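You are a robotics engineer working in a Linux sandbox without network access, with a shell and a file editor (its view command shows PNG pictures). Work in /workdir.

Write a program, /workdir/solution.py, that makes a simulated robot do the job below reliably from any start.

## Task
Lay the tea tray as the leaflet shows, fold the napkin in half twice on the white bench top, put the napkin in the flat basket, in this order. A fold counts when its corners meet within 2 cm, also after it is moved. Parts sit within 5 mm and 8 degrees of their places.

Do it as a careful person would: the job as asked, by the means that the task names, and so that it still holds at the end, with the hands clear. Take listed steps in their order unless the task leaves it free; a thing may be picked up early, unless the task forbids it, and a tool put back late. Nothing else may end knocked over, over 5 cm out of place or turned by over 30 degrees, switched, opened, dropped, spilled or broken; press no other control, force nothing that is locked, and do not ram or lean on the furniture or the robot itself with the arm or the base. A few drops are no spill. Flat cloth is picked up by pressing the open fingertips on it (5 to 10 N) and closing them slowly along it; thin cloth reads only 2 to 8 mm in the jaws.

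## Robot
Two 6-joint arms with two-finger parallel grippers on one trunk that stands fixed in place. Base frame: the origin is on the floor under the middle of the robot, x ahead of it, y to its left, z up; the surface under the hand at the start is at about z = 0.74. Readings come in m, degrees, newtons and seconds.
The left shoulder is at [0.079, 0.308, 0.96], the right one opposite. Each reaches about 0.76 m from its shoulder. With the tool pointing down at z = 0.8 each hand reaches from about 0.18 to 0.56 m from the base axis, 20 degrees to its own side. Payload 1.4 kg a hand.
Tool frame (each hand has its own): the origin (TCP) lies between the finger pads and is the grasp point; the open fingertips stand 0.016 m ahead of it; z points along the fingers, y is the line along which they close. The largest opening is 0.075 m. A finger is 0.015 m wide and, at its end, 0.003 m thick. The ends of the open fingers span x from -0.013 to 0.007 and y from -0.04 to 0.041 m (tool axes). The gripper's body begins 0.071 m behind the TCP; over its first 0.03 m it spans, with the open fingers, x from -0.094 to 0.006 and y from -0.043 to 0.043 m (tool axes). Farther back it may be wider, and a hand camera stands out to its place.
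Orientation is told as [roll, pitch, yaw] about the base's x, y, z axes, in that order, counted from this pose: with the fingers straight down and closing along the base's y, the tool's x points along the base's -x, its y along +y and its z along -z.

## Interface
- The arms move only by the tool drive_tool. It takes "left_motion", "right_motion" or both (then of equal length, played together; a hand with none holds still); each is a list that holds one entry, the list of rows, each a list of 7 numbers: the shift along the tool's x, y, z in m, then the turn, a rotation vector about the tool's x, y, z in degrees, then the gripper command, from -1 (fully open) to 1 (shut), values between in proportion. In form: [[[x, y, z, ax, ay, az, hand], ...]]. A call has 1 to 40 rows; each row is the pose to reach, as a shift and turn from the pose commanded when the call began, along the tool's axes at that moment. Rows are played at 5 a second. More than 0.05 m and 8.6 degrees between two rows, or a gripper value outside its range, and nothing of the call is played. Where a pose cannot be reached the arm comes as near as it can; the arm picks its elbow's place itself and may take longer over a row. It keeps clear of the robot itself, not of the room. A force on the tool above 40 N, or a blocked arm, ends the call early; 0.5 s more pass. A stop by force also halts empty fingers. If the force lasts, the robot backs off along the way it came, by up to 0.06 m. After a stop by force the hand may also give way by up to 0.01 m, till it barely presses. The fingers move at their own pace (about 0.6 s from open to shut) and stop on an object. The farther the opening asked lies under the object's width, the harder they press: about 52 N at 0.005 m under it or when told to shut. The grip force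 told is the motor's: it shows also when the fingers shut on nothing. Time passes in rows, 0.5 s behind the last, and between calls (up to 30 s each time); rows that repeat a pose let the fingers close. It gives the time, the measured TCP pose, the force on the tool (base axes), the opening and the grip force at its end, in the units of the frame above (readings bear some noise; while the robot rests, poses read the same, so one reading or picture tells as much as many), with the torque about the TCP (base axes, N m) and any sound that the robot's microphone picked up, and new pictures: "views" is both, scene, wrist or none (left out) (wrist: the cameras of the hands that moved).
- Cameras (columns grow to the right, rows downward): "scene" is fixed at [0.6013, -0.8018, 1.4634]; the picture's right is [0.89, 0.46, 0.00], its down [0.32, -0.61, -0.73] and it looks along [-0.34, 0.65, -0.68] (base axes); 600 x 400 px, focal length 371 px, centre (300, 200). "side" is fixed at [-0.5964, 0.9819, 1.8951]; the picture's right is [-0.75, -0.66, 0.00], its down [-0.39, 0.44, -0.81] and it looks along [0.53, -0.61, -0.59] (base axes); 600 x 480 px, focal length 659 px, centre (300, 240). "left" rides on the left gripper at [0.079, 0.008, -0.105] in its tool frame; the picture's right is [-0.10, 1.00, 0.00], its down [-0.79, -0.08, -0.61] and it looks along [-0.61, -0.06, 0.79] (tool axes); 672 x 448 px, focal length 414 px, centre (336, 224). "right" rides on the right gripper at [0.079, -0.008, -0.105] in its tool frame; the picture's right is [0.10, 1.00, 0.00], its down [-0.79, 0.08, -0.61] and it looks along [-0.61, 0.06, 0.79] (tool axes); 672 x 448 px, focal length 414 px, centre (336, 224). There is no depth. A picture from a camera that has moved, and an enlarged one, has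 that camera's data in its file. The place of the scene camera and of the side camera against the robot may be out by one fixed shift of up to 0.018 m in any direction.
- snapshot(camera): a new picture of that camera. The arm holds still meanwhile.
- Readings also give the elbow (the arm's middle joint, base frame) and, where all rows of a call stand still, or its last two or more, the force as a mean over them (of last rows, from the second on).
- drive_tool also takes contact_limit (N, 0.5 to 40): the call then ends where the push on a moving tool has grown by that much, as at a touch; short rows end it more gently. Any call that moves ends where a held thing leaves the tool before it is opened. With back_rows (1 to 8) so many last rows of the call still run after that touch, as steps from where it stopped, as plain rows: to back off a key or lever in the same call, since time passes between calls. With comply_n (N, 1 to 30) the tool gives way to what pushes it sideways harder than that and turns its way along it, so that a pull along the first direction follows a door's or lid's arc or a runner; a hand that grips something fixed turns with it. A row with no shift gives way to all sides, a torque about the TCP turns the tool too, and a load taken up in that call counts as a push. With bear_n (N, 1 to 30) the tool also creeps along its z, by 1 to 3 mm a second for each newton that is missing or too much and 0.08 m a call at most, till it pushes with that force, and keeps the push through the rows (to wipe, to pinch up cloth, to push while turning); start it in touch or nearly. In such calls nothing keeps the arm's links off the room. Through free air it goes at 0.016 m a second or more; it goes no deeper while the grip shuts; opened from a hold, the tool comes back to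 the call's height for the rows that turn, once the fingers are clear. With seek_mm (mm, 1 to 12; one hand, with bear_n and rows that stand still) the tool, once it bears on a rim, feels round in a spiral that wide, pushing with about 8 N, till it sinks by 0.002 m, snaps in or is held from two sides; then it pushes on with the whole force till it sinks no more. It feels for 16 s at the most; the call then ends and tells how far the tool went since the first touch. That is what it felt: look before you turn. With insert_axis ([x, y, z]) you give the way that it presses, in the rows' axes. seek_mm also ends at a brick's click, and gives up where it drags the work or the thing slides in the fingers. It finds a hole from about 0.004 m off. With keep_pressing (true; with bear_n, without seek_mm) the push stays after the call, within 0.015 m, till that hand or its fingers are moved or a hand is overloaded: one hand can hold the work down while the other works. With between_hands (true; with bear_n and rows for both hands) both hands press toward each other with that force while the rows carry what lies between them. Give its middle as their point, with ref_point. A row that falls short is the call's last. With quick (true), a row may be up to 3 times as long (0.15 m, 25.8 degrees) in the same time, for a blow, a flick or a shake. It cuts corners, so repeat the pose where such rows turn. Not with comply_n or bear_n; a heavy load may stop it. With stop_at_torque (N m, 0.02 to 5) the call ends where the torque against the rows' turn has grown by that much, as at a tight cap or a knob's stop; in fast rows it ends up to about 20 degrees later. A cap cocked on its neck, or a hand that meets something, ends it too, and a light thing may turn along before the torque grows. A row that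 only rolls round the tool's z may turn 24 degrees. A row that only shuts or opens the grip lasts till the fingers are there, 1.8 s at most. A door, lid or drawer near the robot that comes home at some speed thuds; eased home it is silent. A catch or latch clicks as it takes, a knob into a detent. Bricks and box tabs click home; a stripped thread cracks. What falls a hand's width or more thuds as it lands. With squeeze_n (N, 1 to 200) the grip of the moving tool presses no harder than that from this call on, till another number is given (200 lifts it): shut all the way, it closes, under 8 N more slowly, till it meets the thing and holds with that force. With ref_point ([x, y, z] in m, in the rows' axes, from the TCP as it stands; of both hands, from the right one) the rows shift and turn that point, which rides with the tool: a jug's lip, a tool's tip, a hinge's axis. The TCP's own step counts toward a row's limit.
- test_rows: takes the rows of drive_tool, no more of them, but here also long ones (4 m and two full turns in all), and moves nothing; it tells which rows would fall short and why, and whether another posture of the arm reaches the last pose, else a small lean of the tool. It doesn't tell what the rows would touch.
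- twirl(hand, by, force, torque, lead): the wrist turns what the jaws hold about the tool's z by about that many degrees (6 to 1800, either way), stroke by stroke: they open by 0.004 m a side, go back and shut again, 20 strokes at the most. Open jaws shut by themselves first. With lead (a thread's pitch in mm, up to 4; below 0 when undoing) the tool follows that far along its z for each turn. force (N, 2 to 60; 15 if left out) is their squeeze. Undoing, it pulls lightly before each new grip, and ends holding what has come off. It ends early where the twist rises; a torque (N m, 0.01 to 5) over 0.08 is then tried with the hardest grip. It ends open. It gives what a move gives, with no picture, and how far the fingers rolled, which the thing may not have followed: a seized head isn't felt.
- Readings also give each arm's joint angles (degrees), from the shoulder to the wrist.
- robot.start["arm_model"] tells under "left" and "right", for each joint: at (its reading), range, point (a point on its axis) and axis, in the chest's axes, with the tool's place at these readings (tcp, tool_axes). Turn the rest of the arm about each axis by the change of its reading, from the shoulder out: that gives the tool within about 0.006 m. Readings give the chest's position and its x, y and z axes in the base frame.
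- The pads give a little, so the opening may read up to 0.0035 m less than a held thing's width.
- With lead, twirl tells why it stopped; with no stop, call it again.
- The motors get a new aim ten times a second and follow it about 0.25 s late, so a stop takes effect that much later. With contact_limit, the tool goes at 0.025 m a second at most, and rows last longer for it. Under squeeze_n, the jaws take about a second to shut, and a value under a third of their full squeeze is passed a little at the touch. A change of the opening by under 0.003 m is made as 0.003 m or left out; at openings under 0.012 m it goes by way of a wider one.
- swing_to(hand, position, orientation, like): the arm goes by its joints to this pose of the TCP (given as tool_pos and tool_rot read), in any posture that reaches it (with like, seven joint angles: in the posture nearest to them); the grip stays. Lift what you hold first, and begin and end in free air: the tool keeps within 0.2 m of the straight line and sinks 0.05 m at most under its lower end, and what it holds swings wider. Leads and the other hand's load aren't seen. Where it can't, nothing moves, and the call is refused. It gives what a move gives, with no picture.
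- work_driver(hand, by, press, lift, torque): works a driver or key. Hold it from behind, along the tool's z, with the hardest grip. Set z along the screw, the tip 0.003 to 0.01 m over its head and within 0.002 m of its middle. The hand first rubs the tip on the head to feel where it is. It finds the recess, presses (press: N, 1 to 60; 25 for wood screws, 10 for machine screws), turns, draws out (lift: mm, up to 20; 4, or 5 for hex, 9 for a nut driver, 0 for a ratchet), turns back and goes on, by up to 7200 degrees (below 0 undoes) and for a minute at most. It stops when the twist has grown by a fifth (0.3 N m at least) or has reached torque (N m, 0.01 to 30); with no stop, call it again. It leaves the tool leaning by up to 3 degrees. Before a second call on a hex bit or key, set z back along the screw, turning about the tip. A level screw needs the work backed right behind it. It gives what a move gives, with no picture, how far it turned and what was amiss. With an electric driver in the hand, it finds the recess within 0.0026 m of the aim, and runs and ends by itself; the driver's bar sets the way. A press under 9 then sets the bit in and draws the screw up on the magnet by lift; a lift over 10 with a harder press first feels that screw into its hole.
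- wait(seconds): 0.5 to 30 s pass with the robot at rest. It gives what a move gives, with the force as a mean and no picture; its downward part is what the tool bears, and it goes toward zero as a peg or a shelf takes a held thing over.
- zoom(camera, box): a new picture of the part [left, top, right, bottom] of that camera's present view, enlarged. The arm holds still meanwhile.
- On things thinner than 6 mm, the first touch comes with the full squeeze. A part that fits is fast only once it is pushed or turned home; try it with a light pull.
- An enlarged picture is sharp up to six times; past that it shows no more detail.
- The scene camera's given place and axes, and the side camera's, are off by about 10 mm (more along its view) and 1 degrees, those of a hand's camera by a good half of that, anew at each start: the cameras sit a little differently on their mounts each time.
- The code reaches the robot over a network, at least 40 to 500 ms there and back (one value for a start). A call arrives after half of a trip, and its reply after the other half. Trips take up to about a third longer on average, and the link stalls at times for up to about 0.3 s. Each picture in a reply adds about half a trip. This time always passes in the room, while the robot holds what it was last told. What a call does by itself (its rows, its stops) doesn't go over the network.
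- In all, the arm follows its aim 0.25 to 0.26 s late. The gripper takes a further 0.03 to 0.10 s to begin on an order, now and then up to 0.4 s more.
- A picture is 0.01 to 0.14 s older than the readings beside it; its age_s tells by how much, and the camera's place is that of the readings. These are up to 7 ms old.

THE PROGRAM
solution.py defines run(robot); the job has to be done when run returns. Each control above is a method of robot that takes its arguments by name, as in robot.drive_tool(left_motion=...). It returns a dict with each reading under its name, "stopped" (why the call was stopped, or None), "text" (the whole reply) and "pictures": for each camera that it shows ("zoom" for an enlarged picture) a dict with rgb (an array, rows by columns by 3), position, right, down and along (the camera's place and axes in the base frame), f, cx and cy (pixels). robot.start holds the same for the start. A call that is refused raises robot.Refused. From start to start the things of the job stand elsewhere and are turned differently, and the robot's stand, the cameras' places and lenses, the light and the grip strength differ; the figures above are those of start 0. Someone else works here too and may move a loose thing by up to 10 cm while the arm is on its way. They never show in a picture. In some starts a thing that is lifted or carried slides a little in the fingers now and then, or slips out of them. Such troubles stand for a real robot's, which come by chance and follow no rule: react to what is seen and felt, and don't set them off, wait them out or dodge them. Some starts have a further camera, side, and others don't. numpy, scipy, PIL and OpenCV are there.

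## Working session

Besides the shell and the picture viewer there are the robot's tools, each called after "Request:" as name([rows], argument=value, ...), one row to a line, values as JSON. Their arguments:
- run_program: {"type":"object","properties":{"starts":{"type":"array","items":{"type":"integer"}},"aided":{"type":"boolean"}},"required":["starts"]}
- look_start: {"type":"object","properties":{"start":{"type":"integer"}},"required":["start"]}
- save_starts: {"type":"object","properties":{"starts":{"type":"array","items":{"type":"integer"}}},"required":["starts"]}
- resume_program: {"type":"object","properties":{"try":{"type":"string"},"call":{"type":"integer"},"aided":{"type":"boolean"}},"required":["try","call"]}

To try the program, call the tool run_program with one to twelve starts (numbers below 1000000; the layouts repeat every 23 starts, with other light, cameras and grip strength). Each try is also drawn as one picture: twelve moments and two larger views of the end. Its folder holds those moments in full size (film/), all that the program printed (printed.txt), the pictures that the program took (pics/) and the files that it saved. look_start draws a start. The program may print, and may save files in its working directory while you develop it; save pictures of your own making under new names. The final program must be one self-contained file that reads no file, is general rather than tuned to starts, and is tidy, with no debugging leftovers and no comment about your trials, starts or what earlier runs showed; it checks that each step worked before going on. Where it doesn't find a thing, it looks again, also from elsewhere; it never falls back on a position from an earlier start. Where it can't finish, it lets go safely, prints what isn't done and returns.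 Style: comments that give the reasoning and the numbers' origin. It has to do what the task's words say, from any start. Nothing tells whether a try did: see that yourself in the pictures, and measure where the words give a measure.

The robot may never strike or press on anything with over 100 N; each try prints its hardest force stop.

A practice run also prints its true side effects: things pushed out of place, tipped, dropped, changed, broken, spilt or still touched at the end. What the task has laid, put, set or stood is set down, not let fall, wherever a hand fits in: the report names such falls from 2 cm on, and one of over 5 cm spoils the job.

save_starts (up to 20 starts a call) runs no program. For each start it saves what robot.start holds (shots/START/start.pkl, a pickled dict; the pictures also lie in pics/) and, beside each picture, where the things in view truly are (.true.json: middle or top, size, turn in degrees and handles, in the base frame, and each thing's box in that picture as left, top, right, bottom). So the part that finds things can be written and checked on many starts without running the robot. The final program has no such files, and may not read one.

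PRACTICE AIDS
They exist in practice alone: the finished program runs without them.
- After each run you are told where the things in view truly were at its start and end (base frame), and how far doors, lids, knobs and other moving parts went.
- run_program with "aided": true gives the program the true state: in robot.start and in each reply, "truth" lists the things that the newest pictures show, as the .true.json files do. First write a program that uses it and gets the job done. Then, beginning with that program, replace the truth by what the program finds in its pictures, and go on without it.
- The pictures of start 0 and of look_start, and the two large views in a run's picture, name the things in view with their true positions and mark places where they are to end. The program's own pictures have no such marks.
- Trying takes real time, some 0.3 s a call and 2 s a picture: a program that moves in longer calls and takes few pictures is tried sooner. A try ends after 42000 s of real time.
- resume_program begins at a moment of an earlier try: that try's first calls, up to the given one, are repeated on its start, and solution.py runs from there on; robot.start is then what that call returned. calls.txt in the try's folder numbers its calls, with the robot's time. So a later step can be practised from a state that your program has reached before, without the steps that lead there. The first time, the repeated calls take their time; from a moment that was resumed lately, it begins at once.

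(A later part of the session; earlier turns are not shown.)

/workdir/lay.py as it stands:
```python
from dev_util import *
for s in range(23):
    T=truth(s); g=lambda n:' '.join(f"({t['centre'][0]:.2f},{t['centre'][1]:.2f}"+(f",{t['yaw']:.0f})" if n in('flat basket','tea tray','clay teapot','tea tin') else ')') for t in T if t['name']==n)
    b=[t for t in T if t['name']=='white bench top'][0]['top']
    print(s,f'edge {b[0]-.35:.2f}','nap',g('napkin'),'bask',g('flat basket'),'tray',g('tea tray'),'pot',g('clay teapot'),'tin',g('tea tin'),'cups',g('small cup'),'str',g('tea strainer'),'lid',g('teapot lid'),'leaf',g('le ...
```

```bash
cd /workdir && cat src/70_tray.py exp/g.py exp/devlog.py
```

```text
# ---------------------------------------------------------------- laying the tray

# Where a part belongs: on a ring of the tray, or `rise` above the foot of a `host` part.
# `turned` parts must also face the way the tray does; `drop` is the height at which it is let go.
Seat = namedtuple('Seat', 'ring host rise turned drop')
Hold = namedtuple('Hold', 'cost axes')
Hop = namedtuple('Hop', 'cost arm pick_axes spot put_axes')

YAWS = rad(np.arange(0, 360, 15))
TILTS = (0, 8, 16, 24, 32, 40, 46, 52, 58, 64)
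# Seen at a slant, an error in height shows as one in place; so a part is seated by a steep hand.
STEEP_TILTS = TILTS[:4]
HOVER = 0.065
CARRY_STEP = 0.028
IN_HAND = np.array([0.005, 0.005, 0.005, 0.05, 0.05, 0.05])


def seat_pose(room, part, seat):
    """The part as it is to stand in the end."""
    place = seat.host.place + seat.rise * UP if seat.host else room.tray.ring(seat.ring)
    return Part(part.kind, place, room.tray.axes if seat.turned else about_z(part.yaw))


def grip_place(part, axes):
    return part.at(part.kind.grip.height * UP) - part.kind.grip.ahead * axes[:, 2]


def way_out(axes):
    """The direction in which a hand leaves a part: halfway between straight up and back along the fingers."""
    return unit(UP - axes[:, 2])


def open_for(part, margin=0.012):
    return min(FULL_GAP, part.kind.grip.width + 2 * margin)


def holds(room, arm, part, pose, tilts, gap, near=()):
    """The ways in which an arm can hold a part at a pose, by tilt and by yaw in the part's frame."""
    kept = room.parts
    room.parts = room.others(part) + [pose]
    clearance = room.gauge(arm, [pose, *near], alone=True)
    room.parts = kept
    found = {}
    for tilt, (index, yaw) in product(tilts, enumerate(YAWS)):
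        axes = hand_axes(pose.yaw + yaw, rad(tilt))
        place = grip_place(pose, axes)
        there = arm.solve(place, axes)
        before = None if there is None else arm.solve(place + HOVER * way_out(axes), axes, there)
        if before is None:
            continue
        space = min(clearance(q, gap) for q in (there, (there + before) / 2, before))
        if space > 0.003:
            slack = min(np.minimum(q - arm.low, arm.high - q).min() for q in (there, before))
            found[tilt, index] = Hold(tilt / 30 + 150 * max(0, 0.016 - space) + 8 * max(0, 0.25 - slack)
                                      + 0.15 * abs(there[5]), axes)
    return found


def best_hop(room, arm, part, picks, spot, tilts, turned, near=()):
    """The best way to take the part to a spot with one of these holds, or None."""
    puts = holds(room, arm, part, spot, sorted({tilt for tilt, _ in picks} & set(tilts)), open_for(part, 0.005), near)
    hops = [Hop(pick.cost + put.cost + 0.1 * abs(turn_of(put.axes @ pick.axes.T)[2]), arm, pick.axes, spot, put.axes)
            for (tilt, yaw), pick in picks.items() for (put_tilt, put_yaw), put in puts.items()
            if tilt == put_tilt and (yaw == put_yaw or not turned)]
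    return min(hops, key=lambda hop: hop.cost, default=None)


def free_spots(room, part, arm):
    """Places on the bench where a part can wait for the left hand, the handiest first."""
    spots = np.c_[grid_over([0.29, -0.16], [0.54, 0.6], 0.03).reshape(-1, 2), np.full(9 * 26, BENCH)]
    space = np.min([np.linalg.norm((spots - other.place)[:, :2], axis=1) - other.kind.shape.radius
                    for other in room.others(part)]
                   + [(abs(thing.local(spots)[:, :2]) - half).max(axis=1)
                      for thing, half in ((room.tray, TRAY_HALF), (room.basket, BASKET_HALF))], axis=0) - part.kind.shape.radius
    carry = np.linalg.norm(spots - part.place, axis=1)
    reach = np.array([[one.bearing(spot)[1] for one in (room.body.left, arm)] for spot in spots])
    cost = carry + 6 * np.maximum(reach - [0.42, 0.52], 0).sum(axis=1) + 10 * np.maximum(0.08 - space, 0)
    return [spots[i] for i in np.argsort(cost) if space[i] > 0.03 and carry[i] > 0.05]


def plan_hop(room, part, seat):
    """The next move of a part: to its seat if one hold serves for that, else to a spot on the way."""
    picks = {arm: holds(room, arm, part, part, TILTS, open_for(part), hosts(room, seat)) for arm in room.body.arms}
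    goal = seat_pose(room, part, seat)
    hops = [best_hop(room, arm, part, picks[arm], goal, STEEP_TILTS, seat.turned, hosts(room, seat)) for arm in picks]
    hops = [hop for hop in hops if hop]
    if hops and min(hop.cost for hop in hops) < 4.5:
        return min(hops, key=lambda hop: hop.cost), True
    for arm in sorted(picks, key=lambda arm: min((hold.cost for hold in picks[arm].values()), default=np.inf)):
        for place in free_spots(room, part, arm)[:24:4] if picks[arm] else ():
            hop = best_hop(room, arm, part, picks[arm], Part(part.kind, place, about_z(part.yaw)), TILTS, False)
            if hop:
                return hop, False
    if hops:
        return hops[0], True
    raise Trouble(f'no hand can get hold of the {part.kind.name}')


def hosts(room, seat):
    """The parts that something in this seat rests on."""
    return [part for part in room.parts if seat.host and part.kind in (TEAPOT, STRAINER)
            and apart(part.place, seat.host.place) < 0.01]


def glide(room, arm, place, axes, step=0.015, **options):
    """Move the hand in a straight line."""
    track = straight(arm, arm.goal, place, axes)
    if track is None:
        raise Trouble(f'the {arm.side} arm does not reach that far')
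    room.follow(arm, track, step, **options)


def set_jaws(room, arm, gap, **options):
    room.body.play({arm: [arm.goal] * 2}, {arm: gap}, **options)


def find_again(room, part):
    """Look for a part that is not where it was: round that place first, then all over the bench."""
    arm = min(room.body.arms, key=lambda arm: arm.bearing(part.place)[1])
    others, spot = room.others(part), at_height(part.place, BENCH)
    room.unknown, views = 0.08, []
    try:
        for arms, looks in (([arm], None), (room.body.arms, OVERVIEW[:4]), (room.body.arms, OVERVIEW[4:])):
            for arm in arms:
                room.park(room.body.other(arm))
                ahead = np.degrees(arm.bearing(spot)[0])
                views += overview(room, arm, looks) if looks else filter(None, (
                    room.peer(arm, spot, ahead + swing, 5, 0.34) for swing in (0, 45, -45)))
            found = agreed_parts(part.kind, views, *WORK_AREA, others)
            if found and found[0].score > 0.55:
                on_tray = (abs(room.tray.local(found[0].place)[:2]) < TRAY_HALF).all()
                part.become(found[0])
                part.place[2] = TRAY_FLOOR if on_tray else BENCH
                return
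    finally:
        room.unknown = 0.0
    raise Trouble(f'the {part.kind.name} is not to be seen')


def look_at(room, arm, part, shift, height):
    """Correct a standing part's place by a fresh picture; False if it is not about there."""
    view, others = room.body.look(arm), room.others(part)
    seen = part.fitted(view, standing(part.kind, shift, height), others, reach=shift)
    if seen.score < 0.7:
        found = search_parts(part.kind, view, part.place - 0.045, part.place + 0.045, part.place[2], others)
        seen = max(found + [seen], key=lambda one: one.score)
        seen.axes = part.axes if part.kind is TIN else seen.axes
    trace('look', part.kind.name, round(seen.score, 2), ((seen.place - part.place) * 1e3).round(1))
    if seen.score < 0.5:
        return False
    if part.kind is TIN:
        read_label(seen, view, others)
    part.become(seen)
    return True


def pick_up(room, part, hop):
    """Take a part and lift it a little; False if it turns out to stand elsewhere."""
    arm, axes, gap, planned = hop.arm, hop.pick_axes, open_for(part), part.place
    room.park(room.body.other(arm))
    hover = arm.solve(grip_place(part, axes) + HOVER * way_out(axes), axes)
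    if hover is None or not room.go(arm, hover, gap, [part]):
        raise Trouble(f'no clear way to the {part.kind.name}')
    if not look_at(room, arm, part, 0.012, 0.004):
        find_again(room, part)
        return False
    if apart(part.place, planned) > 0.025:
        return False
    glide(room, arm, grip_place(part, axes) + 0.035 * way_out(axes), axes)
    room.body.settle([arm], 0.0015, 2)
    if not look_at(room, arm, part, 0.006, 0.003):
        raise Trouble(f'the {part.kind.name} has gone')
    glide(room, arm, grip_place(part, axes), axes, 0.008, contact_limit=14)
    room.body.settle([arm], 0.0012, 2)
    set_jaws(room, arm, 0.0, squeeze_n=part.kind.grip.squeeze)
    place, axes = arm.pose()
    trace('grip', part.kind.name, arm.gap, ((place - grip_place(part, axes)) * 1e3).round(1))
    # The jaws have drawn the part to their middle.
    part.place = part.place + axes[:, 1] * (axes[:, 1] @ (place - grip_place(part, axes)))
    arm.load, arm.held = part, ((part.place - place) @ axes, axes.T @ part.axes)
    check_grip(arm)
    place, axes = arm.pose(arm.goal)
    glide(room, arm, place + 0.028 * unit(UP + 0.3 * way_out(axes)), axes, 0.012)
    return True


def check_grip(arm):
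    """The pads give by up to 3.5 mm, so the opening reads that much under the width."""
    if not -0.007 < arm.gap - arm.load.kind.grip.width < 0.003:
        raise Trouble(f'the {arm.load.kind.name} is not in the fingers')


def carried(arm, q=None):
    place, axes = arm.pose(q)
    return Part(arm.load.kind, place + axes @ arm.held[0], axes @ arm.held[1])


def look_at_load(room, arm):
    """Measure how the part sits in the fingers, as it may have slid; gives the picture."""
    check_grip(arm)
    view, expected = room.body.look(arm), carried(arm)
    leeway = IN_HAND * [1, 1, 1, 1, 1, 1 if expected.kind is TEAPOT else 0.02]
    seen = expected.fitted(view, leeway, reach=0.004)
    if seen.score < 0.75:
        seen = max(seen, expected.fitted(view, 3 * leeway, reach=0.012), key=lambda one: one.score)
    trace('load', round(seen.score, 2), ((seen.place - expected.place) * 1e3).round(1),
          np.degrees(turn_of(seen.axes @ expected.axes.T)).round(1))
    if seen.score > 0.45:
        if seen.kind is TIN:
            read_label(seen, view)
        place, axes = arm.pose(view.q)
        arm.held = (seen.place - place) @ axes, axes.T @ seen.axes
    arm.load.become(carried(arm))
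    return view


def hand_for(arm, place, axes, yaw=None):
    """The tool pose, near these axes, that has the held part upright at a place (and facing `yaw`)."""
    lean = np.cross(axes @ arm.held[1][:, 2], UP)
    axes = turn(lean) @ axes
    if yaw is not None:
        axes = about_z(wrapped(yaw - heading(axes @ arm.held[1][:, 0]))) @ axes
    return place - axes @ arm.held[0], axes


def seat_in(room, view, part, seat):
    """Where this picture shows the seat, which takes the arm's remaining error out."""
    if seat.host:
        host = Part(FLANGE, seat.host.place) if seat.host.kind is STRAINER else seat.host
        seen = host.fitted(view, standing(host.kind, 0.005, 0.0015), [part], reach=0.005)
        trace('host', round(seen.score, 2), ((seen.place - host.place) * 1e3).round(1))
        if seen.score < 0.3:
            raise Trouble(f'the {host.kind.name} is not where it was')
        return seen.place + seat.rise * UP
    seen = room.tray.sight(view, np.array([0.005, 0.005, 0.0015, 0.005, 0.005, 0.008])).seen
    place = view.place + view.axes @ seen.axes.T @ (room.tray.local(room.tray.ring(seat.ring)) - seen.place)
    trace('ring', ((place - room.tray.ring(seat.ring)) * 1e3).round(1))
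    return place


def put_down(room, part, hop, seat):
    """Carry the held part low over the bench to a spot, or to its seat, and set it down there."""
    arm, place, axes = hop.arm, hop.spot.place, hop.put_axes
    yaw = hop.spot.yaw if seat and seat.turned else None
    # What goes into the teapot waits over its mouth, whatever it reaches down by.
    hover = part.kind.grip.height + 0.01 if seat and seat.host else 0.028
    hover = min(hover, 0.02) if part.kind is LID and seat else hover
    look_at_load(room, arm)
    goal = arm.solve(*hand_for(arm, place + hover * UP, axes, yaw))
    skin = arm.held[0] + part.kind.shape.skin[::3] @ arm.held[1].T
    track = None if goal is None else room.route(arm, goal, arm.gap, arm.held[1][:, 2], skin)
    if not track:
        raise Trouble(f'no clear way for the {part.kind.name}')
    room.follow(arm, track, CARRY_STEP)
    for height in (hover - 0.008 if seat.host else 0.012, None) if seat else (None,):
        room.body.settle([arm], 0.0008, 3)
        view = look_at_load(room, arm)
        if seat:
            place = seat_in(room, view, part, seat)
        if height:
            glide(room, arm, *hand_for(arm, place + height * UP, axes, yaw))
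    trace('before', ((carried(arm).place - place) * 1e3).round(1))
    if apart(carried(arm).place, place) > 0.0008:
        glide(room, arm, *hand_for(arm, at_height(place, carried(arm).place[2]), axes, yaw))
        room.body.settle([arm], 0.0008, 2)
    glide(room, arm, *hand_for(arm, place + (seat.drop if seat else 0.0) * UP, axes, yaw), 0.005, contact_limit=14)
    trace('down', ((carried(arm).place - place) * 1e3).round(1), arm.force)
    release(room, arm)
    part.become(Part(part.kind, at_height(part.place, hop.spot.place[2]), about_z(part.yaw)))


def release(room, arm):
    """Open the fingers a little and draw them off the part."""
    part, (place, axes) = arm.load, arm.pose(arm.goal)
    part.become(carried(arm))
    set_jaws(room, arm, open_for(part, 0.005))
    arm.load = None
    glide(room, arm, place + HOVER * way_out(axes), axes)


def sits_right(room, arm, part, seat, strict):
    """Check a part in its seat by a picture from where the hand has drawn back to."""
    view = room.body.look(arm)
    goal = seat_in(room, view, part, seat)
    shown = Part(FLANGE if part.kind is STRAINER else part.kind, goal, part.axes)
    leeway = np.array([0.005, 0.005, 0.001, 0.04, 0.04, 0.1 if part.kind is TEAPOT else 1e-3])
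    seen = shown.fitted(view, leeway, [] if seat.host else room.others(part), reach=0.005)
    if part.kind is TIN:
        read_label(seen, view, room.others(part))
    off, lean = apart(seen.place, goal), np.degrees(np.arccos(min(1.0, seen.axes[2, 2])))
    askew = abs(np.degrees(wrapped(seen.yaw - room.tray.yaw))) * seat.turned
    trace('CHECK', part.kind.name, round(seen.score, 2), ((seen.place - goal) * 1e3).round(1), round(lean, 1), round(askew, 1))
    if seen.score < 0.4:
        raise Trouble(f'the {part.kind.name} is not in its place')
    part.become(Part(part.kind, seat_pose(room, part, seat).place + seen.place - goal, about_z(seen.yaw)))
    return max(off / 0.005, lean / 8, askew / 8) < (0.6 if strict else 0.9)


def back_off(room):
    """After trouble: set down what is still held, where it is, and draw both hands up."""
    for arm in room.body.arms:
        room.body.renew_aim(arm)
        if arm.load:
            part = arm.load
            part.become(carried(arm))
            if arm.gap > 0.5 * part.kind.grip.width:
                place, axes = arm.pose()
                try:
                    glide(room, arm, place - (part.place[2] - BENCH) * UP, axes, 0.005, contact_limit=8)
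                except Trouble:
                    pass
            release(room, arm)
        room.follow(arm, lifted(arm, arm.goal, BENCH + 0.13) or [arm.goal], 0.02)


def bring(room, part, seat):
    """Move a part to its seat, hop by hop, till a picture shows it sitting right."""
    seatings = 0
    for _ in range(8):
        try:
            hop, final = plan_hop(room, part, seat)
            trace('HOP', part.kind.name, hop.arm.side, final, round(hop.cost, 1), hop.spot.place.round(3),
                  [(int(np.degrees(heading(a[:, 1]))) - 90, int(np.degrees(np.arccos(-a[2, 2])) + .5)) for a in (hop.pick_axes, hop.put_axes)])
            if pick_up(room, part, hop):
                put_down(room, part, hop, seat if final else None)
                seatings += final
                if final and sits_right(room, hop.arm, part, seat, seatings < 3):
                    return
        except Trouble as trouble:
            print(f'Trying again: {trouble}.')
            back_off(room)
            find_again(room, part)
    raise Trouble(f'the {part.kind.name} could not be put in its place')


def lay_tray(room):
    """The leaflet's steps: teapot, strainer, lid, tin, and the three cups."""
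    teapot, tin, *cups, lid, strainer = room.parts
    bring(room, teapot, Seat(0, None, 0, True, 0.0))
    # The flange (35 mm up) rests on the neck (66 mm); the fingertips reach 8 mm below it.
    bring(room, strainer, Seat(0, teapot, 0.031, False, 0.009))
    # The lid's rim (6.5 mm up) rests on the flange's top (37 mm).
    bring(room, lid, Seat(0, strainer, 0.0305, False, 0.0))
    bring(room, tin, Seat(1, None, 0, True, 0.0))
    cups.sort(key=lambda cup: apart(cup.place, room.tray.place))
    for cup, ring in zip(cups, (3, 2, 4)):
        bring(room, cup, Seat(ring, None, 0, False, 0.0))
def run(robot):
    robot=LOG[0]=Logged(robot); B=Body(robot); room=Room(B)
    try:
        for a in B.arms: B.renew_aim(a)
        robot.tag='survey'; survey(room)
        lay_tray(room)
        for a in B.arms: room.park(a)
    except Trouble as e: print('GAVE UP',e)
    finally: save_room(robot,room)
import pickle, time
class Logged:
    """dev only: records every call"""
    def __init__(s,robot):
        s.__dict__.update(r=robot,start=robot.start,Refused=robot.Refused,log=[],tag='',last=robot.start,truth={})
    def __getattr__(s,n):
        f=getattr(s.r,n)
        def call(**k):
            r=f(**k)
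            if 'clock' in r: s.last=r
            rec={a:b for a,b in r.items() if a!='pictures'}
            rec['pictures']={c:dict({a:b for a,b in p.items() if a!='rgb'},png=cv2.imencode('.png',np.asarray(p['rgb']))[1]) for c,p in r.get('pictures',{}).items()}
            s.log.append(dict(n=len(s.log)+1,call=n,args=k,tag=s.tag,r=rec))
            return r
        return call
    def extra(s): return [l for l in s.last['text'].split('\n') if not l.startswith(('left_','right_','chest','clock','left joints','right joints'))]
    def save(s,**k): pickle.dump(dict(start=s.start,log=s.log,**k),open('log.pkl','wb'))
LOG=[None]
def trace(*a):
    r=LOG[0]; print(len(r.log) if r else '',*[np.array2string(x,precision=3,suppress_small=True,separator=',').replace(' ','') if isinstance(x,np.ndarray) else x for x in a],file=TRACE)
    if r and a[0] in('HOP',): r.tag=a[1]
import sys,io
TRACE=open('trace.txt','w',buffering=1)

def save_room(robot,room):
    robot.save(cal={a.side:(a.offset,a.shift,a.mount,a.mount_axes) for a in room.body.arms},marks=[t and (*t.place[:2],t.yaw) for t in (room.tray,room.basket)])
```

```bash
cd /workdir && cat dev_util.py sv.py fake.py t20.py t21.py t12.py t17.py sh.py; ls runs
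```

```text
import pickle, json, numpy as np, cv2
from PIL import Image
def load(s): return pickle.load(open(f'/workdir/shots/{s}/start.pkl','rb'))
def truth(s):
    import glob
    out=[]
    for f in glob.glob(f'/workdir/shots/{s}/pics/*.true.json'):
        for t in json.load(open(f))['things']:
            key=(t['name'],tuple(t.get('centre',t.get('top'))))
            if key not in [k for k,_ in out]: out.append((key,t))
    return [t for _,t in out]
def sheet(ims,cols,path,labels=None):
    h=max(i.shape[0] for i in ims); w=max(i.shape[1] for i in ims)
    rows=(len(ims)+cols-1)//cols
    S=np.zeros((rows*h,cols*w,3),np.uint8)
    for k,i in enumerate(ims):
        i=np.ascontiguousarray(i).copy()
        if i.ndim==2: i=np.dstack([i]*3)
        if labels: cv2.putText(i,str(labels[k]),(4,16),0,0.55,(255,255,0),2)
        S[k//cols*h:k//cols*h+i.shape[0],k%cols*w:k%cols*w+i.shape[1]]=i
    Image.fromarray(S).save(path)
def loadlog(run):
    L=pickle.load(open(f'/workdir/runs/{run}/log.pkl','rb'))
    last=L['start']
    for e in L['log']:
        if 'clock' in e['r']: last=e['r']
        e['last']=last
    return L
def pic(e):
    c,p=next(iter(e['r']['pictures'].items()))
    return dict(p,rgb=cv2.imdecode(p['png'],1))
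from dev_util import *
from lib import *
import time,glob
np.set_printoptions(suppress=True,linewidth=170,precision=3)
K={'small cup':CUP,'tea tin':TIN,'tea strainer':STRAINER,'teapot lid':LID,'clay teapot':TEAPOT}
def trueparts(T):
    out=[]
    for t in T:
        if t['name'] in K:
            p=at_height(t['centre'],t['foot_top_z'][0]); R=about_z(rad(t['yaw']))
            if t['name']=='clay teapot': p=p-R@[.022,.0145,0]
            out.append(Part(K[t['name']],p,R))
    return out
def getrun(run):
    L=loadlog(run); arms={h:Arm(L['start'],h) for h in('left','right')}
    for h,a in arms.items(): a.offset,a.shift,a.mount,a.mount_axes=L['cal'][h]
    def mk(e):
        h=e['args']['camera']; arms[h].read(e['last']); v=View(pic(e),arms[h]); v.n=e['n']; v.tag=e['tag']; return v
    es=[e for e in L['log'] if e['call']=='snapshot' and e['args']['camera'] in arms]
    return L,arms,es,mk
RUNS=['012_start%d'%n for n in (0,2,6,8,11,14,15,18,19,20,21)]
def crop(v,p,half,size=130):
    u=v.pixels(p); r=half*v.f/np.linalg.norm(p-v.place)
    M=np.array([[-size/2/r,0,size/2+u[0]*size/2/r],[0,-size/2/r,size/2+u[1]*size/2/r]])
    return cv2.warpAffine(v.rgb,M,(size,size),flags=cv2.INTER_CUBIC)
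"""kinematic stand-in for the robot, to test planning offline"""
from dev_util import *
from lib import *
import time
class FakeBody(Body):
    def __init__(s,start):
        s.left,s.right=s.arms=Arm(start,'left'),Arm(start,'right'); s.n=0
    def play(s,tracks,gaps=None,**o):
        for a,t in tracks.items():
            s.n+=len(t); a.q=a.goal=np.array(t[-1]); 
            if gaps and a in gaps: a.jaws=a.gap=np.ravel(gaps[a])[-1]
        return True
    def look(s,arm): return arm.pose()
    def renew_aim(s,arm): pass
    def settle(s,*a,**k): pass
if __name__=='__main__':
  for n in (0,6,11,17):
    B=FakeBody(load(n)); room=Room(B); T={t['name']:t for t in truth(n)}; t0=time.time()
    def sh(vs): print(' '.join('-' if v is None else '(%.2f %.2f %.2f|%d %d)'%(*v[0],np.degrees(heading(v[1][:,1]))-90,np.degrees(np.arccos(-v[1][2,2]))) for v in vs),B.n,round(time.time()-t0,1))
    for arm,nm in ((B.left,'tea tray'),(B.right,'flat basket')):
        room.park(B.other(arm))
        if n==0: sh(overview(room,arm,OVERVIEW))
        sh([room.peer(arm,np.array(T[nm]['centre']),*l) for l in ROUND_LOOKS])
    sh([room.peer(arm,np.array(T['tea tray']['centre']),*l) for l in SIDE_LOOKS])
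from sv import *
import lib
obs=[]
for run,ns in (('013_start19',(90,116,140,146,150,161,166,171)),('013_start0',(87,93,98,109,115,120))):
    L,arms,es,mk=getrun(run)
    for e in es:
        if e['n'] in ns:
            t=[t for t in trueparts(e['r'].get('truth') or e['last']['truth']) if t.kind is STRAINER][0]; obs.append((mk(e),t))
def kind(x): return STRAINER._replace(shape=Shape([Lathe(millimetres([(x[0],0),(x[1],x[2]),(29,x[2]),(29,x[3])]))],[(x[4]/1e3,x[3]/1e3-.0002,False)]))
x=np.array([23.5,23.5,34.5,37,21,1.3]); P=[t for v,t in obs]
for it in range(4):
    k=kind(x); P=[Part(k,p.place,p.axes).fitted(v,np.array([.02,.02,.02,.08,.08,.001]),reach=.012 if it==0 else .005) for (v,t),p in zip(obs,P)]
    print(x,[round(p.score,2) for p in P])
    TR=[p.trace(v,.0015,v.clear) for (v,t),p in zip(obs,P)]
    def move(pts,y):
        r=np.hypot(pts[:,0],pts[:,1])*1e3; z=pts[:,2]*1e3; wall=(r>x[4]+.3)&(r<26); hole=r<x[4]+.3; s=z/x[2]
        r2=np.where(wall,y[0]+(y[1]-y[0])*s,np.where(hole,y[4],r)); z2=np.where(wall,s*y[2],np.where(abs(z-x[2])<.05,y[2],np.where(abs(z-x[3]+x[5])<.01,y[3]-y[5],z-x[3]+y[3])))
        return np.c_[pts[:,:2]*(r2/r)[:,None],z2/1e3]
    def res(y):
        o=[(y[:6]-x)/1.]
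        for i,((v,t),p,(pts,found,nor,seen,sharp,sc)) in enumerate(zip(obs,P,TR)):
            c=y[6+6*i:12+6*i]/1e3; o+=[((v.pixels(p.changed(c).at(move(pts,y)))-found)*nor).sum(1)[seen&sharp]/.7,c/[.01,.01,.01,.03,.03,.001]]
        return np.concatenate(o)
    y=least_squares(res,np.r_[x,np.zeros(6*len(P))],loss='cauchy',max_nfev=15).x; x=y[:6]
print(x)
ims=[]
for (v,t),p in list(zip(obs,P))[0:14:2]:
    im=cv2.resize(v.rgb,None,fx=2,fy=2,interpolation=cv2.INTER_CUBIC); _,px,_,_=p.kind.shape.edges(v,p.place,p.axes)
    for u in px: cv2.circle(im,(int(u[0]*2),int(u[1]*2)),2,(255,0,0),-1)
    c=(px.mean(0)*2).astype(int); im=np.pad(im,((300,300),(300,300),(0,0))); ims.append(im[c[1]+300-200:c[1]+300+200,c[0]+300-200:c[0]+300+200][::-1,::-1])
sheet([cv2.resize(i,(300,300),interpolation=cv2.INTER_AREA) for i in ims],4,'v/a.png')
from sv import *
obs=[]
for run,ns in (('013_start19',(90,140,146,150,166)),('013_start0',(87,98,120))):
    L,arms,es,mk=getrun(run)
    for e in es:
        if e['n'] in ns:
            t=[t for t in trueparts(e['r'].get('truth') or e['last']['truth']) if t.kind is STRAINER][0]; obs.append((mk(e),t))
A=[];B=[];C=[]
for v,t in obs:
    rgb=v.rgb; A.append(crop(v,t.middle,.048,190))
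    k=int(.003*v.f/np.linalg.norm(t.middle-v.place))|1
    v.rgb=cv2.morphologyEx(rgb,cv2.MORPH_CLOSE,cv2.getStructuringElement(cv2.MORPH_ELLIPSE,(k,k))); B.append(crop(v,t.middle,.048,190)); v.rgb=rgb
    c=cv2.GaussianBlur(v.colour,(0,0),1); v.rgb=np.dstack([(128+1600*(c[...,2]-.5*c[...,0]-.5*c[...,1])/c.max(2)).clip(0,255).astype(np.uint8)]*3); C.append(crop(v,t.middle,.048,190))
sheet(A+B+C,8,'v/a.png')
from sv import *
import sys
def one(run):
    L,arms,es,mk=getrun(run); TP=trueparts(L['start']['truth']); V=[mk(e) for e in es]; t0=time.time(); got=[]; o=run[9:]
    for k,n in ((TEAPOT,1),(TIN,1),(CUP,3),(LID,1),(STRAINER,1)):
        F=agreed_parts(k,V,(.19,-.78),(.84,.72),got); got+=F[:n]; o+=' |'+k.name[:3]
        for p in F[:n+1]:
            t=min((t for t in TP if t.kind is k),key=lambda t:apart(t.place,p.place)); d=apart(t.place,p.place)*1e3
            o+=f" {p.score:.2f}/{d:.0f}"+(f"/{np.degrees(wrapped(p.yaw-t.yaw)):.0f}" if k is TEAPOT else '')
    t=[t for t in TP if t.kind is TIN][0]; o+=' %ds lab'%(time.time()-t0)
    for v in V:
        f=got[1].fitted(v,standing(TIN),got[:1]+got[2:])
        if f.score>.7: ex=read_label(f,v,got[:1]+got[2:]); o+=' %d%s'%(np.degrees(wrapped(f.yaw-t.yaw)),'' if ex else '?')
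    return o
from multiprocessing import Pool
cv2.setNumThreads(1)
for o in Pool(2).imap(one,RUNS): print(o)
from fake import *
from sv import trueparts
import lib,sys
lib.trace=lambda *a: None
def show(h): return '%s%s %.1f'%(h.arm.side[0].upper(),[(int(wrapped(heading(a[:,1])-np.pi/2)*57.3),int(np.degrees(np.arccos(-a[2,2]))+.5)) for a in (h.pick_axes,h.put_axes)],h.cost)
def one(n):
    B=FakeBody(load(n)); room=Room(B); TT=truth(n); T={t['name']:t for t in TT}; t0=time.time(); out=[]
    room.tray=Tray(*T['tea tray']['centre'][:2],rad(T['tea tray']['yaw'])); room.basket=Basket(*T['flat basket']['centre'][:2],rad(T['flat basket']['yaw']))
    room.parts=sorted(trueparts(TT),key=lambda p:[TEAPOT,TIN,CUP,LID,STRAINER].index(p.kind)); room.unknown=0
    def bring(room,part,seat):
        o=part.kind.name[:3]
        for _ in range(4):
            try: hop,final=plan_hop(room,part,seat)
            except Trouble as e: o+=' !!'+str(e); part.become(seat_pose(room,part,seat)); break
            arm=hop.arm; o+=' '+(show(hop).replace(' ','') if V else arm.side[0].upper()+'%.1f'%hop.cost); room.park(B.other(arm)); axes=hop.pick_axes
            if not room.go(arm,arm.solve(grip_place(part,axes)+HOVER*way_out(axes),axes),open_for(part),[part]): o+='!!go'
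            place=grip_place(part,axes); arm.load,arm.held=part,((part.place-place)@axes,axes.T@part.axes); arm.jaws=arm.gap=part.kind.grip.width
            arm.goal=arm.solve(place+0.028*unit(UP+.3*way_out(axes)),axes)
            hover = part.kind.grip.height + 0.01 if final and seat.host else 0.028
            hover = min(hover, 0.02) if part.kind is LID and final else hover
            goal=arm.solve(*hand_for(arm,hop.spot.place+hover*UP,hop.put_axes)); skin=arm.held[0]+part.kind.shape.skin[::3]@arm.held[1].T
            tr=room.route(arm,goal,arm.gap,arm.held[1][:,2],skin)
            o+='!!route' if not tr else '^%d'%(max(carried(arm,q).place[2]-BENCH for q in tr)*1e3)
            p,a=hand_for(arm,hop.spot.place,hop.put_axes); arm.goal=arm.solve(p,a); part.become(carried(arm,arm.goal)); arm.load=None; arm.goal=arm.solve(p+HOVER*way_out(a),a)
            if final: break
        else: o+='!!loop'
        out.append(o)
    lib.bring=bring; lay_tray(room)
    return f'{n} '+' | '.join(out)+' %ds'%(time.time()-t0)
V=len(sys.argv)>1
from multiprocessing import Pool
for o in Pool(2).imap(one,list(map(int,sys.argv[1:])) or range(23)): print(o)
import sys
from dev_util import *
# sh.py cols scale run:n,n,n run:n,n
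cols=int(sys.argv[1]); sc=float(sys.argv[2]); ims=[];lab=[]
for a in sys.argv[3:]:
    run,ns=a.split(':'); L=loadlog(run); ns=[(int(n.split('-')[0]),int(n.split('-')[-1])) for n in ns.split(',')]
    for e in L['log']:
        if any(lo<=e['n']<=hi for lo,hi in ns) and e['r'].get('pictures'):
            im=pic(e)['rgb']
            if e['args'].get('camera') in('left','right'): im=im[::-1,::-1]
            ims.append(cv2.resize(im,(int(672*sc),int(448*sc)),interpolation=cv2.INTER_AREA)); lab.append(f"{e['n']} {e['args'].get('camera','')[:1]}")
sheet(ims,cols,'v/a.png',lab)
003_start0
004_start0
005_start0
006_start1
007_start2
007_start3
007_start4
008_start1
008_start7
009_start0
009_start16
009_start3
010_start0
010_start16
010_start3
011_start3
012_start0
012_start11
012_start14
012_start15
012_start18
012_start19
012_start2
012_start20
012_start21
012_start6
012_start8
012_start9
013_start0
013_start19
013_start6
```

```bash
cd /workdir && python3 lay.py; cat exp/common.py exp/e.py
```

```text
0 edge 0.18 nap (0.38,-0.15) bask (0.28,-0.45,-91) tray (0.31,0.22,-93) pot (0.52,0.07,4) tin (0.43,0.40,87) cups (0.58,0.26) (0.44,-0.38) (0.61,-0.47) str (0.56,-0.35) lid (0.44,-0.49) leaf (0.74,-0.14)
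1 edge 0.23 nap (0.43,-0.05) bask (0.34,-0.38,-94) tray (0.34,0.30,-93) pot (0.59,0.21,25) tin (0.51,0.38,99) cups (0.63,0.38) (0.63,-0.23) (0.55,-0.38) str (0.59,-0.47) lid (0.52,-0.26) leaf 
2 edge 0.23 nap (0.45,0.05) bask (0.35,-0.28,-99) tray (0.37,0.39,-87) pot (0.58,0.32,0) tin (0.76,0.35,-31) cups (0.65,0.53) (0.68,-0.34) (0.64,-0.24) str (0.55,-0.17) lid (0.55,-0.35) leaf 
3 edge 0.18 nap (0.38,-0.05) bask (0.35,-0.37,13) tray (0.31,0.28,-87) pot (0.52,0.17,-8) tin (0.48,0.43,-46) cups (0.51,0.33) (0.60,-0.55) (0.59,-0.18) str (0.60,-0.00) lid (0.54,-0.46) leaf 
4 edge 0.18 nap (0.33,-0.09) bask (0.29,-0.39,-91) tray (0.31,0.24,-96) pot (0.56,0.14,1) tin (0.50,0.36,23) cups (0.71,0.19) (0.55,-0.42) (0.61,-0.18) str (0.61,-0.34) lid (0.45,-0.33) leaf 
5 edge 0.23 nap (0.43,-0.05) bask (0.35,-0.35,-102) tray (0.36,0.26,-90) pot (0.58,0.17,-7) tin (0.54,0.40,117) cups (0.67,0.32) (0.63,-0.22) (0.56,-0.44) str (0.52,-0.24) lid (0.67,-0.52) leaf 
6 edge 0.18 nap (0.36,0.10) bask (0.35,-0.20,-102) tray (0.32,0.47,88) pot (0.54,0.41,-46) tin (0.48,0.54,74) cups (0.60,0.26) (0.62,-0.14) (0.46,-0.38) str (0.55,-0.41) lid (0.59,0.01) leaf (0.76,0.16)
7 edge 0.18 nap (0.35,-0.15) bask (0.29,-0.42,-90) tray (0.28,0.22,-83) pot (0.58,0.09,3) tin (0.55,0.27,26) cups (0.46,0.21) (0.45,-0.65) (0.61,-0.32) str (0.56,-0.52) lid (0.54,-0.43) leaf 
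8 edge 0.18 nap (0.38,-0.00) bask (0.30,-0.32,-93) tray (0.32,0.42,-77) pot (0.54,0.25,10) tin (0.62,0.45,-54) cups (0.30,0.23) (0.51,-0.21) (0.51,-0.43) str (0.60,-0.33) lid (0.50,-0.30) leaf 
9 edge 0.18 nap (0.38,-0.15) bask (0.31,-0.43,-92) tray (0.35,0.13,-180) pot (0.57,0.18,82) tin (0.48,0.33,-168) cups (0.58,0.00) (0.54,-0.55) (0.57,-0.63) str (0.59,-0.14) lid (0.60,-0.31) leaf 
10 edge 0.18 nap (0.38,-0.00) bask (0.29,-0.31,-86) tray (0.30,0.35,-91) pot (0.53,0.23,-14) tin (0.71,0.34,104) cups (0.48,0.46) (0.55,-0.20) (0.66,-0.27) str (0.46,-0.19) lid (0.57,-0.46) leaf 
11 edge 0.18 nap (0.38,-0.00) bask (0.28,-0.29,-91) tray (0.37,0.49,86) pot (0.55,0.25,-9) tin (0.59,0.38,-148) cups (0.62,0.48) (0.70,-0.27) (0.55,-0.36) str (0.55,-0.45) lid (0.46,-0.28) leaf 
12 edge 0.18 nap (0.37,-0.11) bask (0.29,-0.39,-85) tray (0.36,0.24,-81) pot (0.57,0.17,180) tin (0.60,0.43,-125) cups (0.55,0.33) (0.58,-0.35) (0.66,-0.44) str (0.52,-0.47) lid (0.56,-0.26) leaf 
13 edge 0.18 nap (0.37,-0.01) bask (0.29,-0.30,-89) tray (0.28,0.33,-90) pot (0.50,0.22,4) tin (0.53,0.44,-97) cups (0.55,0.37) (0.69,-0.43) (0.52,-0.35) str (0.57,-0.15) lid (0.46,-0.49) leaf 
14 edge 0.18 nap (0.36,-0.05) bask (0.33,-0.33,-83) tray (0.33,0.25,-98) pot (0.53,0.19,-96) tin (0.61,0.33,-168) cups (0.39,0.49) (0.51,-0.36) (0.46,-0.53) str (0.67,-0.36) lid (0.58,-0.12) leaf 
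15 edge 0.23 nap (0.48,0.04) bask (0.35,-0.22,-84) tray (0.35,0.37,-93) pot (0.55,0.28,-7) tin (0.65,0.47,126) cups (0.35,0.56) (0.55,-0.23) (0.61,-0.38) str (0.50,-0.41) lid (0.67,-0.18) leaf 
16 edge 0.18 nap (0.38,-0.05) bask (0.29,-0.36,-91) tray (0.30,0.24,-93) pot (0.50,0.23,-14) tin (0.49,0.48,78) cups (0.47,0.40) (0.51,-0.26) (0.58,-0.18) str (0.47,-0.39) lid (0.58,-0.35) leaf (0.77,-0.05)
17 edge 0.23 nap (0.39,-0.15) bask (0.36,-0.46,-91) tray (0.34,0.16,-89) pot (0.54,0.09,-6) tin (0.57,0.23,167) cups (0.62,0.36) (0.56,-0.38) (0.58,-0.54) str (0.63,-0.14) lid (0.71,-0.37) leaf 
18 edge 0.23 nap (0.42,-0.16) bask (0.38,-0.43,-98) tray (0.35,0.15,-85) pot (0.59,0.19,-22) tin (0.36,0.34,1) cups (0.66,0.34) (0.58,-0.38) (0.68,-0.41) str (0.57,-0.48) lid (0.72,-0.57) leaf 
19 edge 0.23 nap (0.45,-0.06) bask (0.34,-0.34,-84) tray (0.36,0.28,-90) pot (0.56,0.19,3) tin (0.76,0.27,-118) cups (0.49,0.48) (0.54,-0.30) (0.53,-0.40) str (0.71,-0.32) lid (0.74,-0.41) leaf 
20 edge 0.18 nap (0.46,-0.14) bask (0.32,-0.44,-91) tray (0.32,0.15,-95) pot (0.53,0.16,176) tin (0.44,0.32,-13) cups (0.61,0.33) (0.58,-0.32) (0.48,-0.53) str (0.48,-0.41) lid (0.58,-0.59) leaf 
21 edge 0.23 nap (0.41,-0.05) bask (0.37,-0.32,-92) tray (0.37,0.24,-90) pot (0.57,0.18,1) tin (0.38,0.45,-75) cups (0.55,0.37) (0.63,-0.20) (0.59,-0.47) str (0.58,-0.32) lid (0.37,-0.52) leaf (0.75,0.06)
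22 edge 0.18 nap (0.41,-0.11) bask (0.29,-0.40,-84) tray (0.31,0.20,-90) pot (0.56,0.14,9) tin (0.47,0.29,65) cups (0.67,0.26) (0.66,-0.37) (0.53,-0.43) str (0.58,-0.28) lid (0.64,-0.53) leaf 
import os
def look_pose(arm,target,yaw,tilt,dist,aim=rad(24)):
    R=hand_axes(yaw,tilt); ray=R@np.array([-np.sin(aim),-0.04*arm.sign,np.cos(aim)])
    return target-dist*ray-R@arm.mount,R
class X:
    def __init__(s,robot):
        s.robot=Logged(robot); s.B=Body(s.robot); s.L,s.R=s.B.arms
        s.n=os.getcwd().split('start')[-1]; s.T=robot.start['truth']
        for a in s.B.arms: s.B.renew_aim(a)
    def get(s,n): return [np.array(t['centre']) for t in s.T if t['name']==n]
    def go(s,arm,p,Rr,gap=None):
        q=arm.solve(np.array(p,float),Rr)
        if q is None: return False
        ok=s.B.play({arm:paced(arm,[arm.goal,q],0.04)},None if gap is None else {arm:gap})
        if not ok: print('stop',s.robot.extra()); s.B.renew_aim(arm)
        return True
    def line(s,arm,p,Rr,step=.02,gap=None,**k):
        tr=straight(arm,arm.goal,np.array(p,float),Rr)
        if tr is None: print('no line',p); return False
        ok=s.B.play({arm:paced(arm,tr,step)},None if gap is None else {arm:gap},**k)
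        if not ok: print('stop',s.robot.extra())
        return ok
    def park(s,a): return s.go(a,[.22,.55*a.sign,1.05],hand_axes(.9*a.sign,.3))
    def calibrate(s):
        for a in s.B.arms:
            o,sh,m,r=map(np.array,CALS[s.n][a.side]); a.offset,a.shift,a.mount,a.mount_axes=o,sh,m,turn(r)
    def napkin(s,label=''):
        for t in s.robot.last.get('truth',[]):
            if t['name']=='napkin':
                label and print(label,t['own_corners'],t['top_z'],t['lies_open']); return np.array(t['own_corners'])
    def shot(s,tag,at=None,half=45):
        s.robot.tag=tag; v=View(s.robot.start['pictures']['scene'])
        u=v.pixels(at); r=s.robot.zoom(camera='scene',box=[int(u[0]-1.5*half),int(u[1]-half),int(u[0]+1.5*half),int(u[1]+half)])
        return r

def redness(v):
    r,g,b=np.moveaxis(v.colour,-1,0); return ramp((r-g)/(r+.05),.08,.2)
def cloth_from_above(v,grid):
    m=(v.from_above(redness(v),grid,.742)>.5).astype(np.uint8)
    return cv2.morphologyEx(m,cv2.MORPH_CLOSE,np.ones((15,15)))
def run(robot):
    x=X(robot); B,L,R=x.B,x.L,x.R; robot=x.robot
    try:
        x.calibrate(); C=x.napkin(); mid=C.mean(0)
        if x.n=='16':
            x.park(R); c=max(x.get('small cup'),key=lambda c:c[1]); t=[t for t in x.T if t['name']=='tea tray'][0]; tray=Tray(*t['centre'][:2],rad(t['yaw']))
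            Rr=hand_axes(0,0); x.go(L,at_height(c,.9),Rr); x.line(L,at_height(c,.83),Rr); B.settle([L]); x.line(L,at_height(c,.785),Rr); B.play({L:[L.goal]*3},{L:0},squeeze_n=15); print('cup gap',L.gap,L.pose()[0])
            x.line(L,at_height(c,.86),Rr); p=tray.ring(2); x.line(L,at_height(p,.86),Rr); x.line(L,at_height(p,.815),Rr); B.settle([L]); robot.tag='cup'; B.look(L)
            for z in np.arange(.806,.785,-.002):
                x.line(L,at_height(p,z),Rr); print('%.3f %.4f'%(z,L.pose()[0][2]),L.force[2],[t['foot_top_z'][0] for t in robot.last['truth'] if t['name']=='small cup' and apart(t['centre'],p)<.03],end='; ')
            B.play({L:[L.goal]*3},{L:.075}); x.line(L,at_height(p,.92),Rr); B.look(L); print(p)
        V={'0':[(15,30,0,0),(25,40,0,0),(10,25,0,0),(35,50,0,0),(15,30,3,0),(25,40,3,0)],
           '3':[(15,30,3,1),(25,40,3,1),(15,30,0,1),(35,50,2,1),(10,25,4,1),(20,30,3,-1)],
           '16':[(55,50,0,0),(80,75,0,0),(45,40,0,0),(65,60,0,1),(35,30,0,0)]}[x.n]
        x.park(L); arm=R
        for k,(d,gap,roll,stay) in enumerate(V):
            d/=1e3; gap/=1e3; px=mid[0]+[0,.03,-.03][k%3]; C=x.napkin(); e=np.array([px,np.sort(C[:,1])[:2].mean(),.742])
            x.go(arm,*look_pose(arm,e,0,0,.27),.075); robot.tag='look'; v=B.look(arm)
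            g=grid_over([px-.02,e[1]-.05],[px+.0205,e[1]+.08],.001); m=cloth_from_above(v,g)[20]; e[1]=g[20,len(m)-np.argmin(m[:100][::-1])-len(m)+100,1]
            Rr=turn([rad(roll),0,0])@hand_axes(0,0); p=at_height(e+[0,d-gap/2,0],.7415)-FINGERTIP*Rr[:,2]
            x.go(arm,p+.04*UP,Rr,gap); x.line(arm,p+.005*UP,Rr,.015); B.settle([arm],.0015,2)
            robot.tag=f'V{int(d*1e3)},{int(gap*1e3)},{roll},{stay}'
            B.play({arm:[arm.goal]*6},bear_n=7); a=arm.pose()[0]-p; f=robot.last.get('right_mean force')
            gs=np.r_[np.arange(gap-.004,0,-.004),0,0,0]
            tr=[arm.solve(p+.005*UP+[0,stay*(gap-g_)/2,0],Rr,arm.goal) for g_ in gs]
            ok=B.play({arm:tr},{arm:gs},bear_n=7); g1=arm.gap; b=arm.pose()[0]-p; B.look(arm); B.lose_aim(arm)
            p2=arm.pose()[0]; x.line(arm,p2+[0,.01,.05],Rr,.015); B.look(arm); B.renew_aim(arm); C2=x.napkin()
            print(robot.tag,'press',(a*1e3).round(1),f,'shut',(b*1e3).round(1),ok,g1,'lifted',arm.gap,'moved',((C2-C)[:,:2]*1e3).round().astype(int).tolist())
            x.line(arm,at_height(e+[0,.002,0],.764),Rr,.015); B.play({arm:[arm.goal]*3},{arm:.03}); x.line(arm,at_height(e,.83),Rr,.02)
    finally: robot.save()
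```

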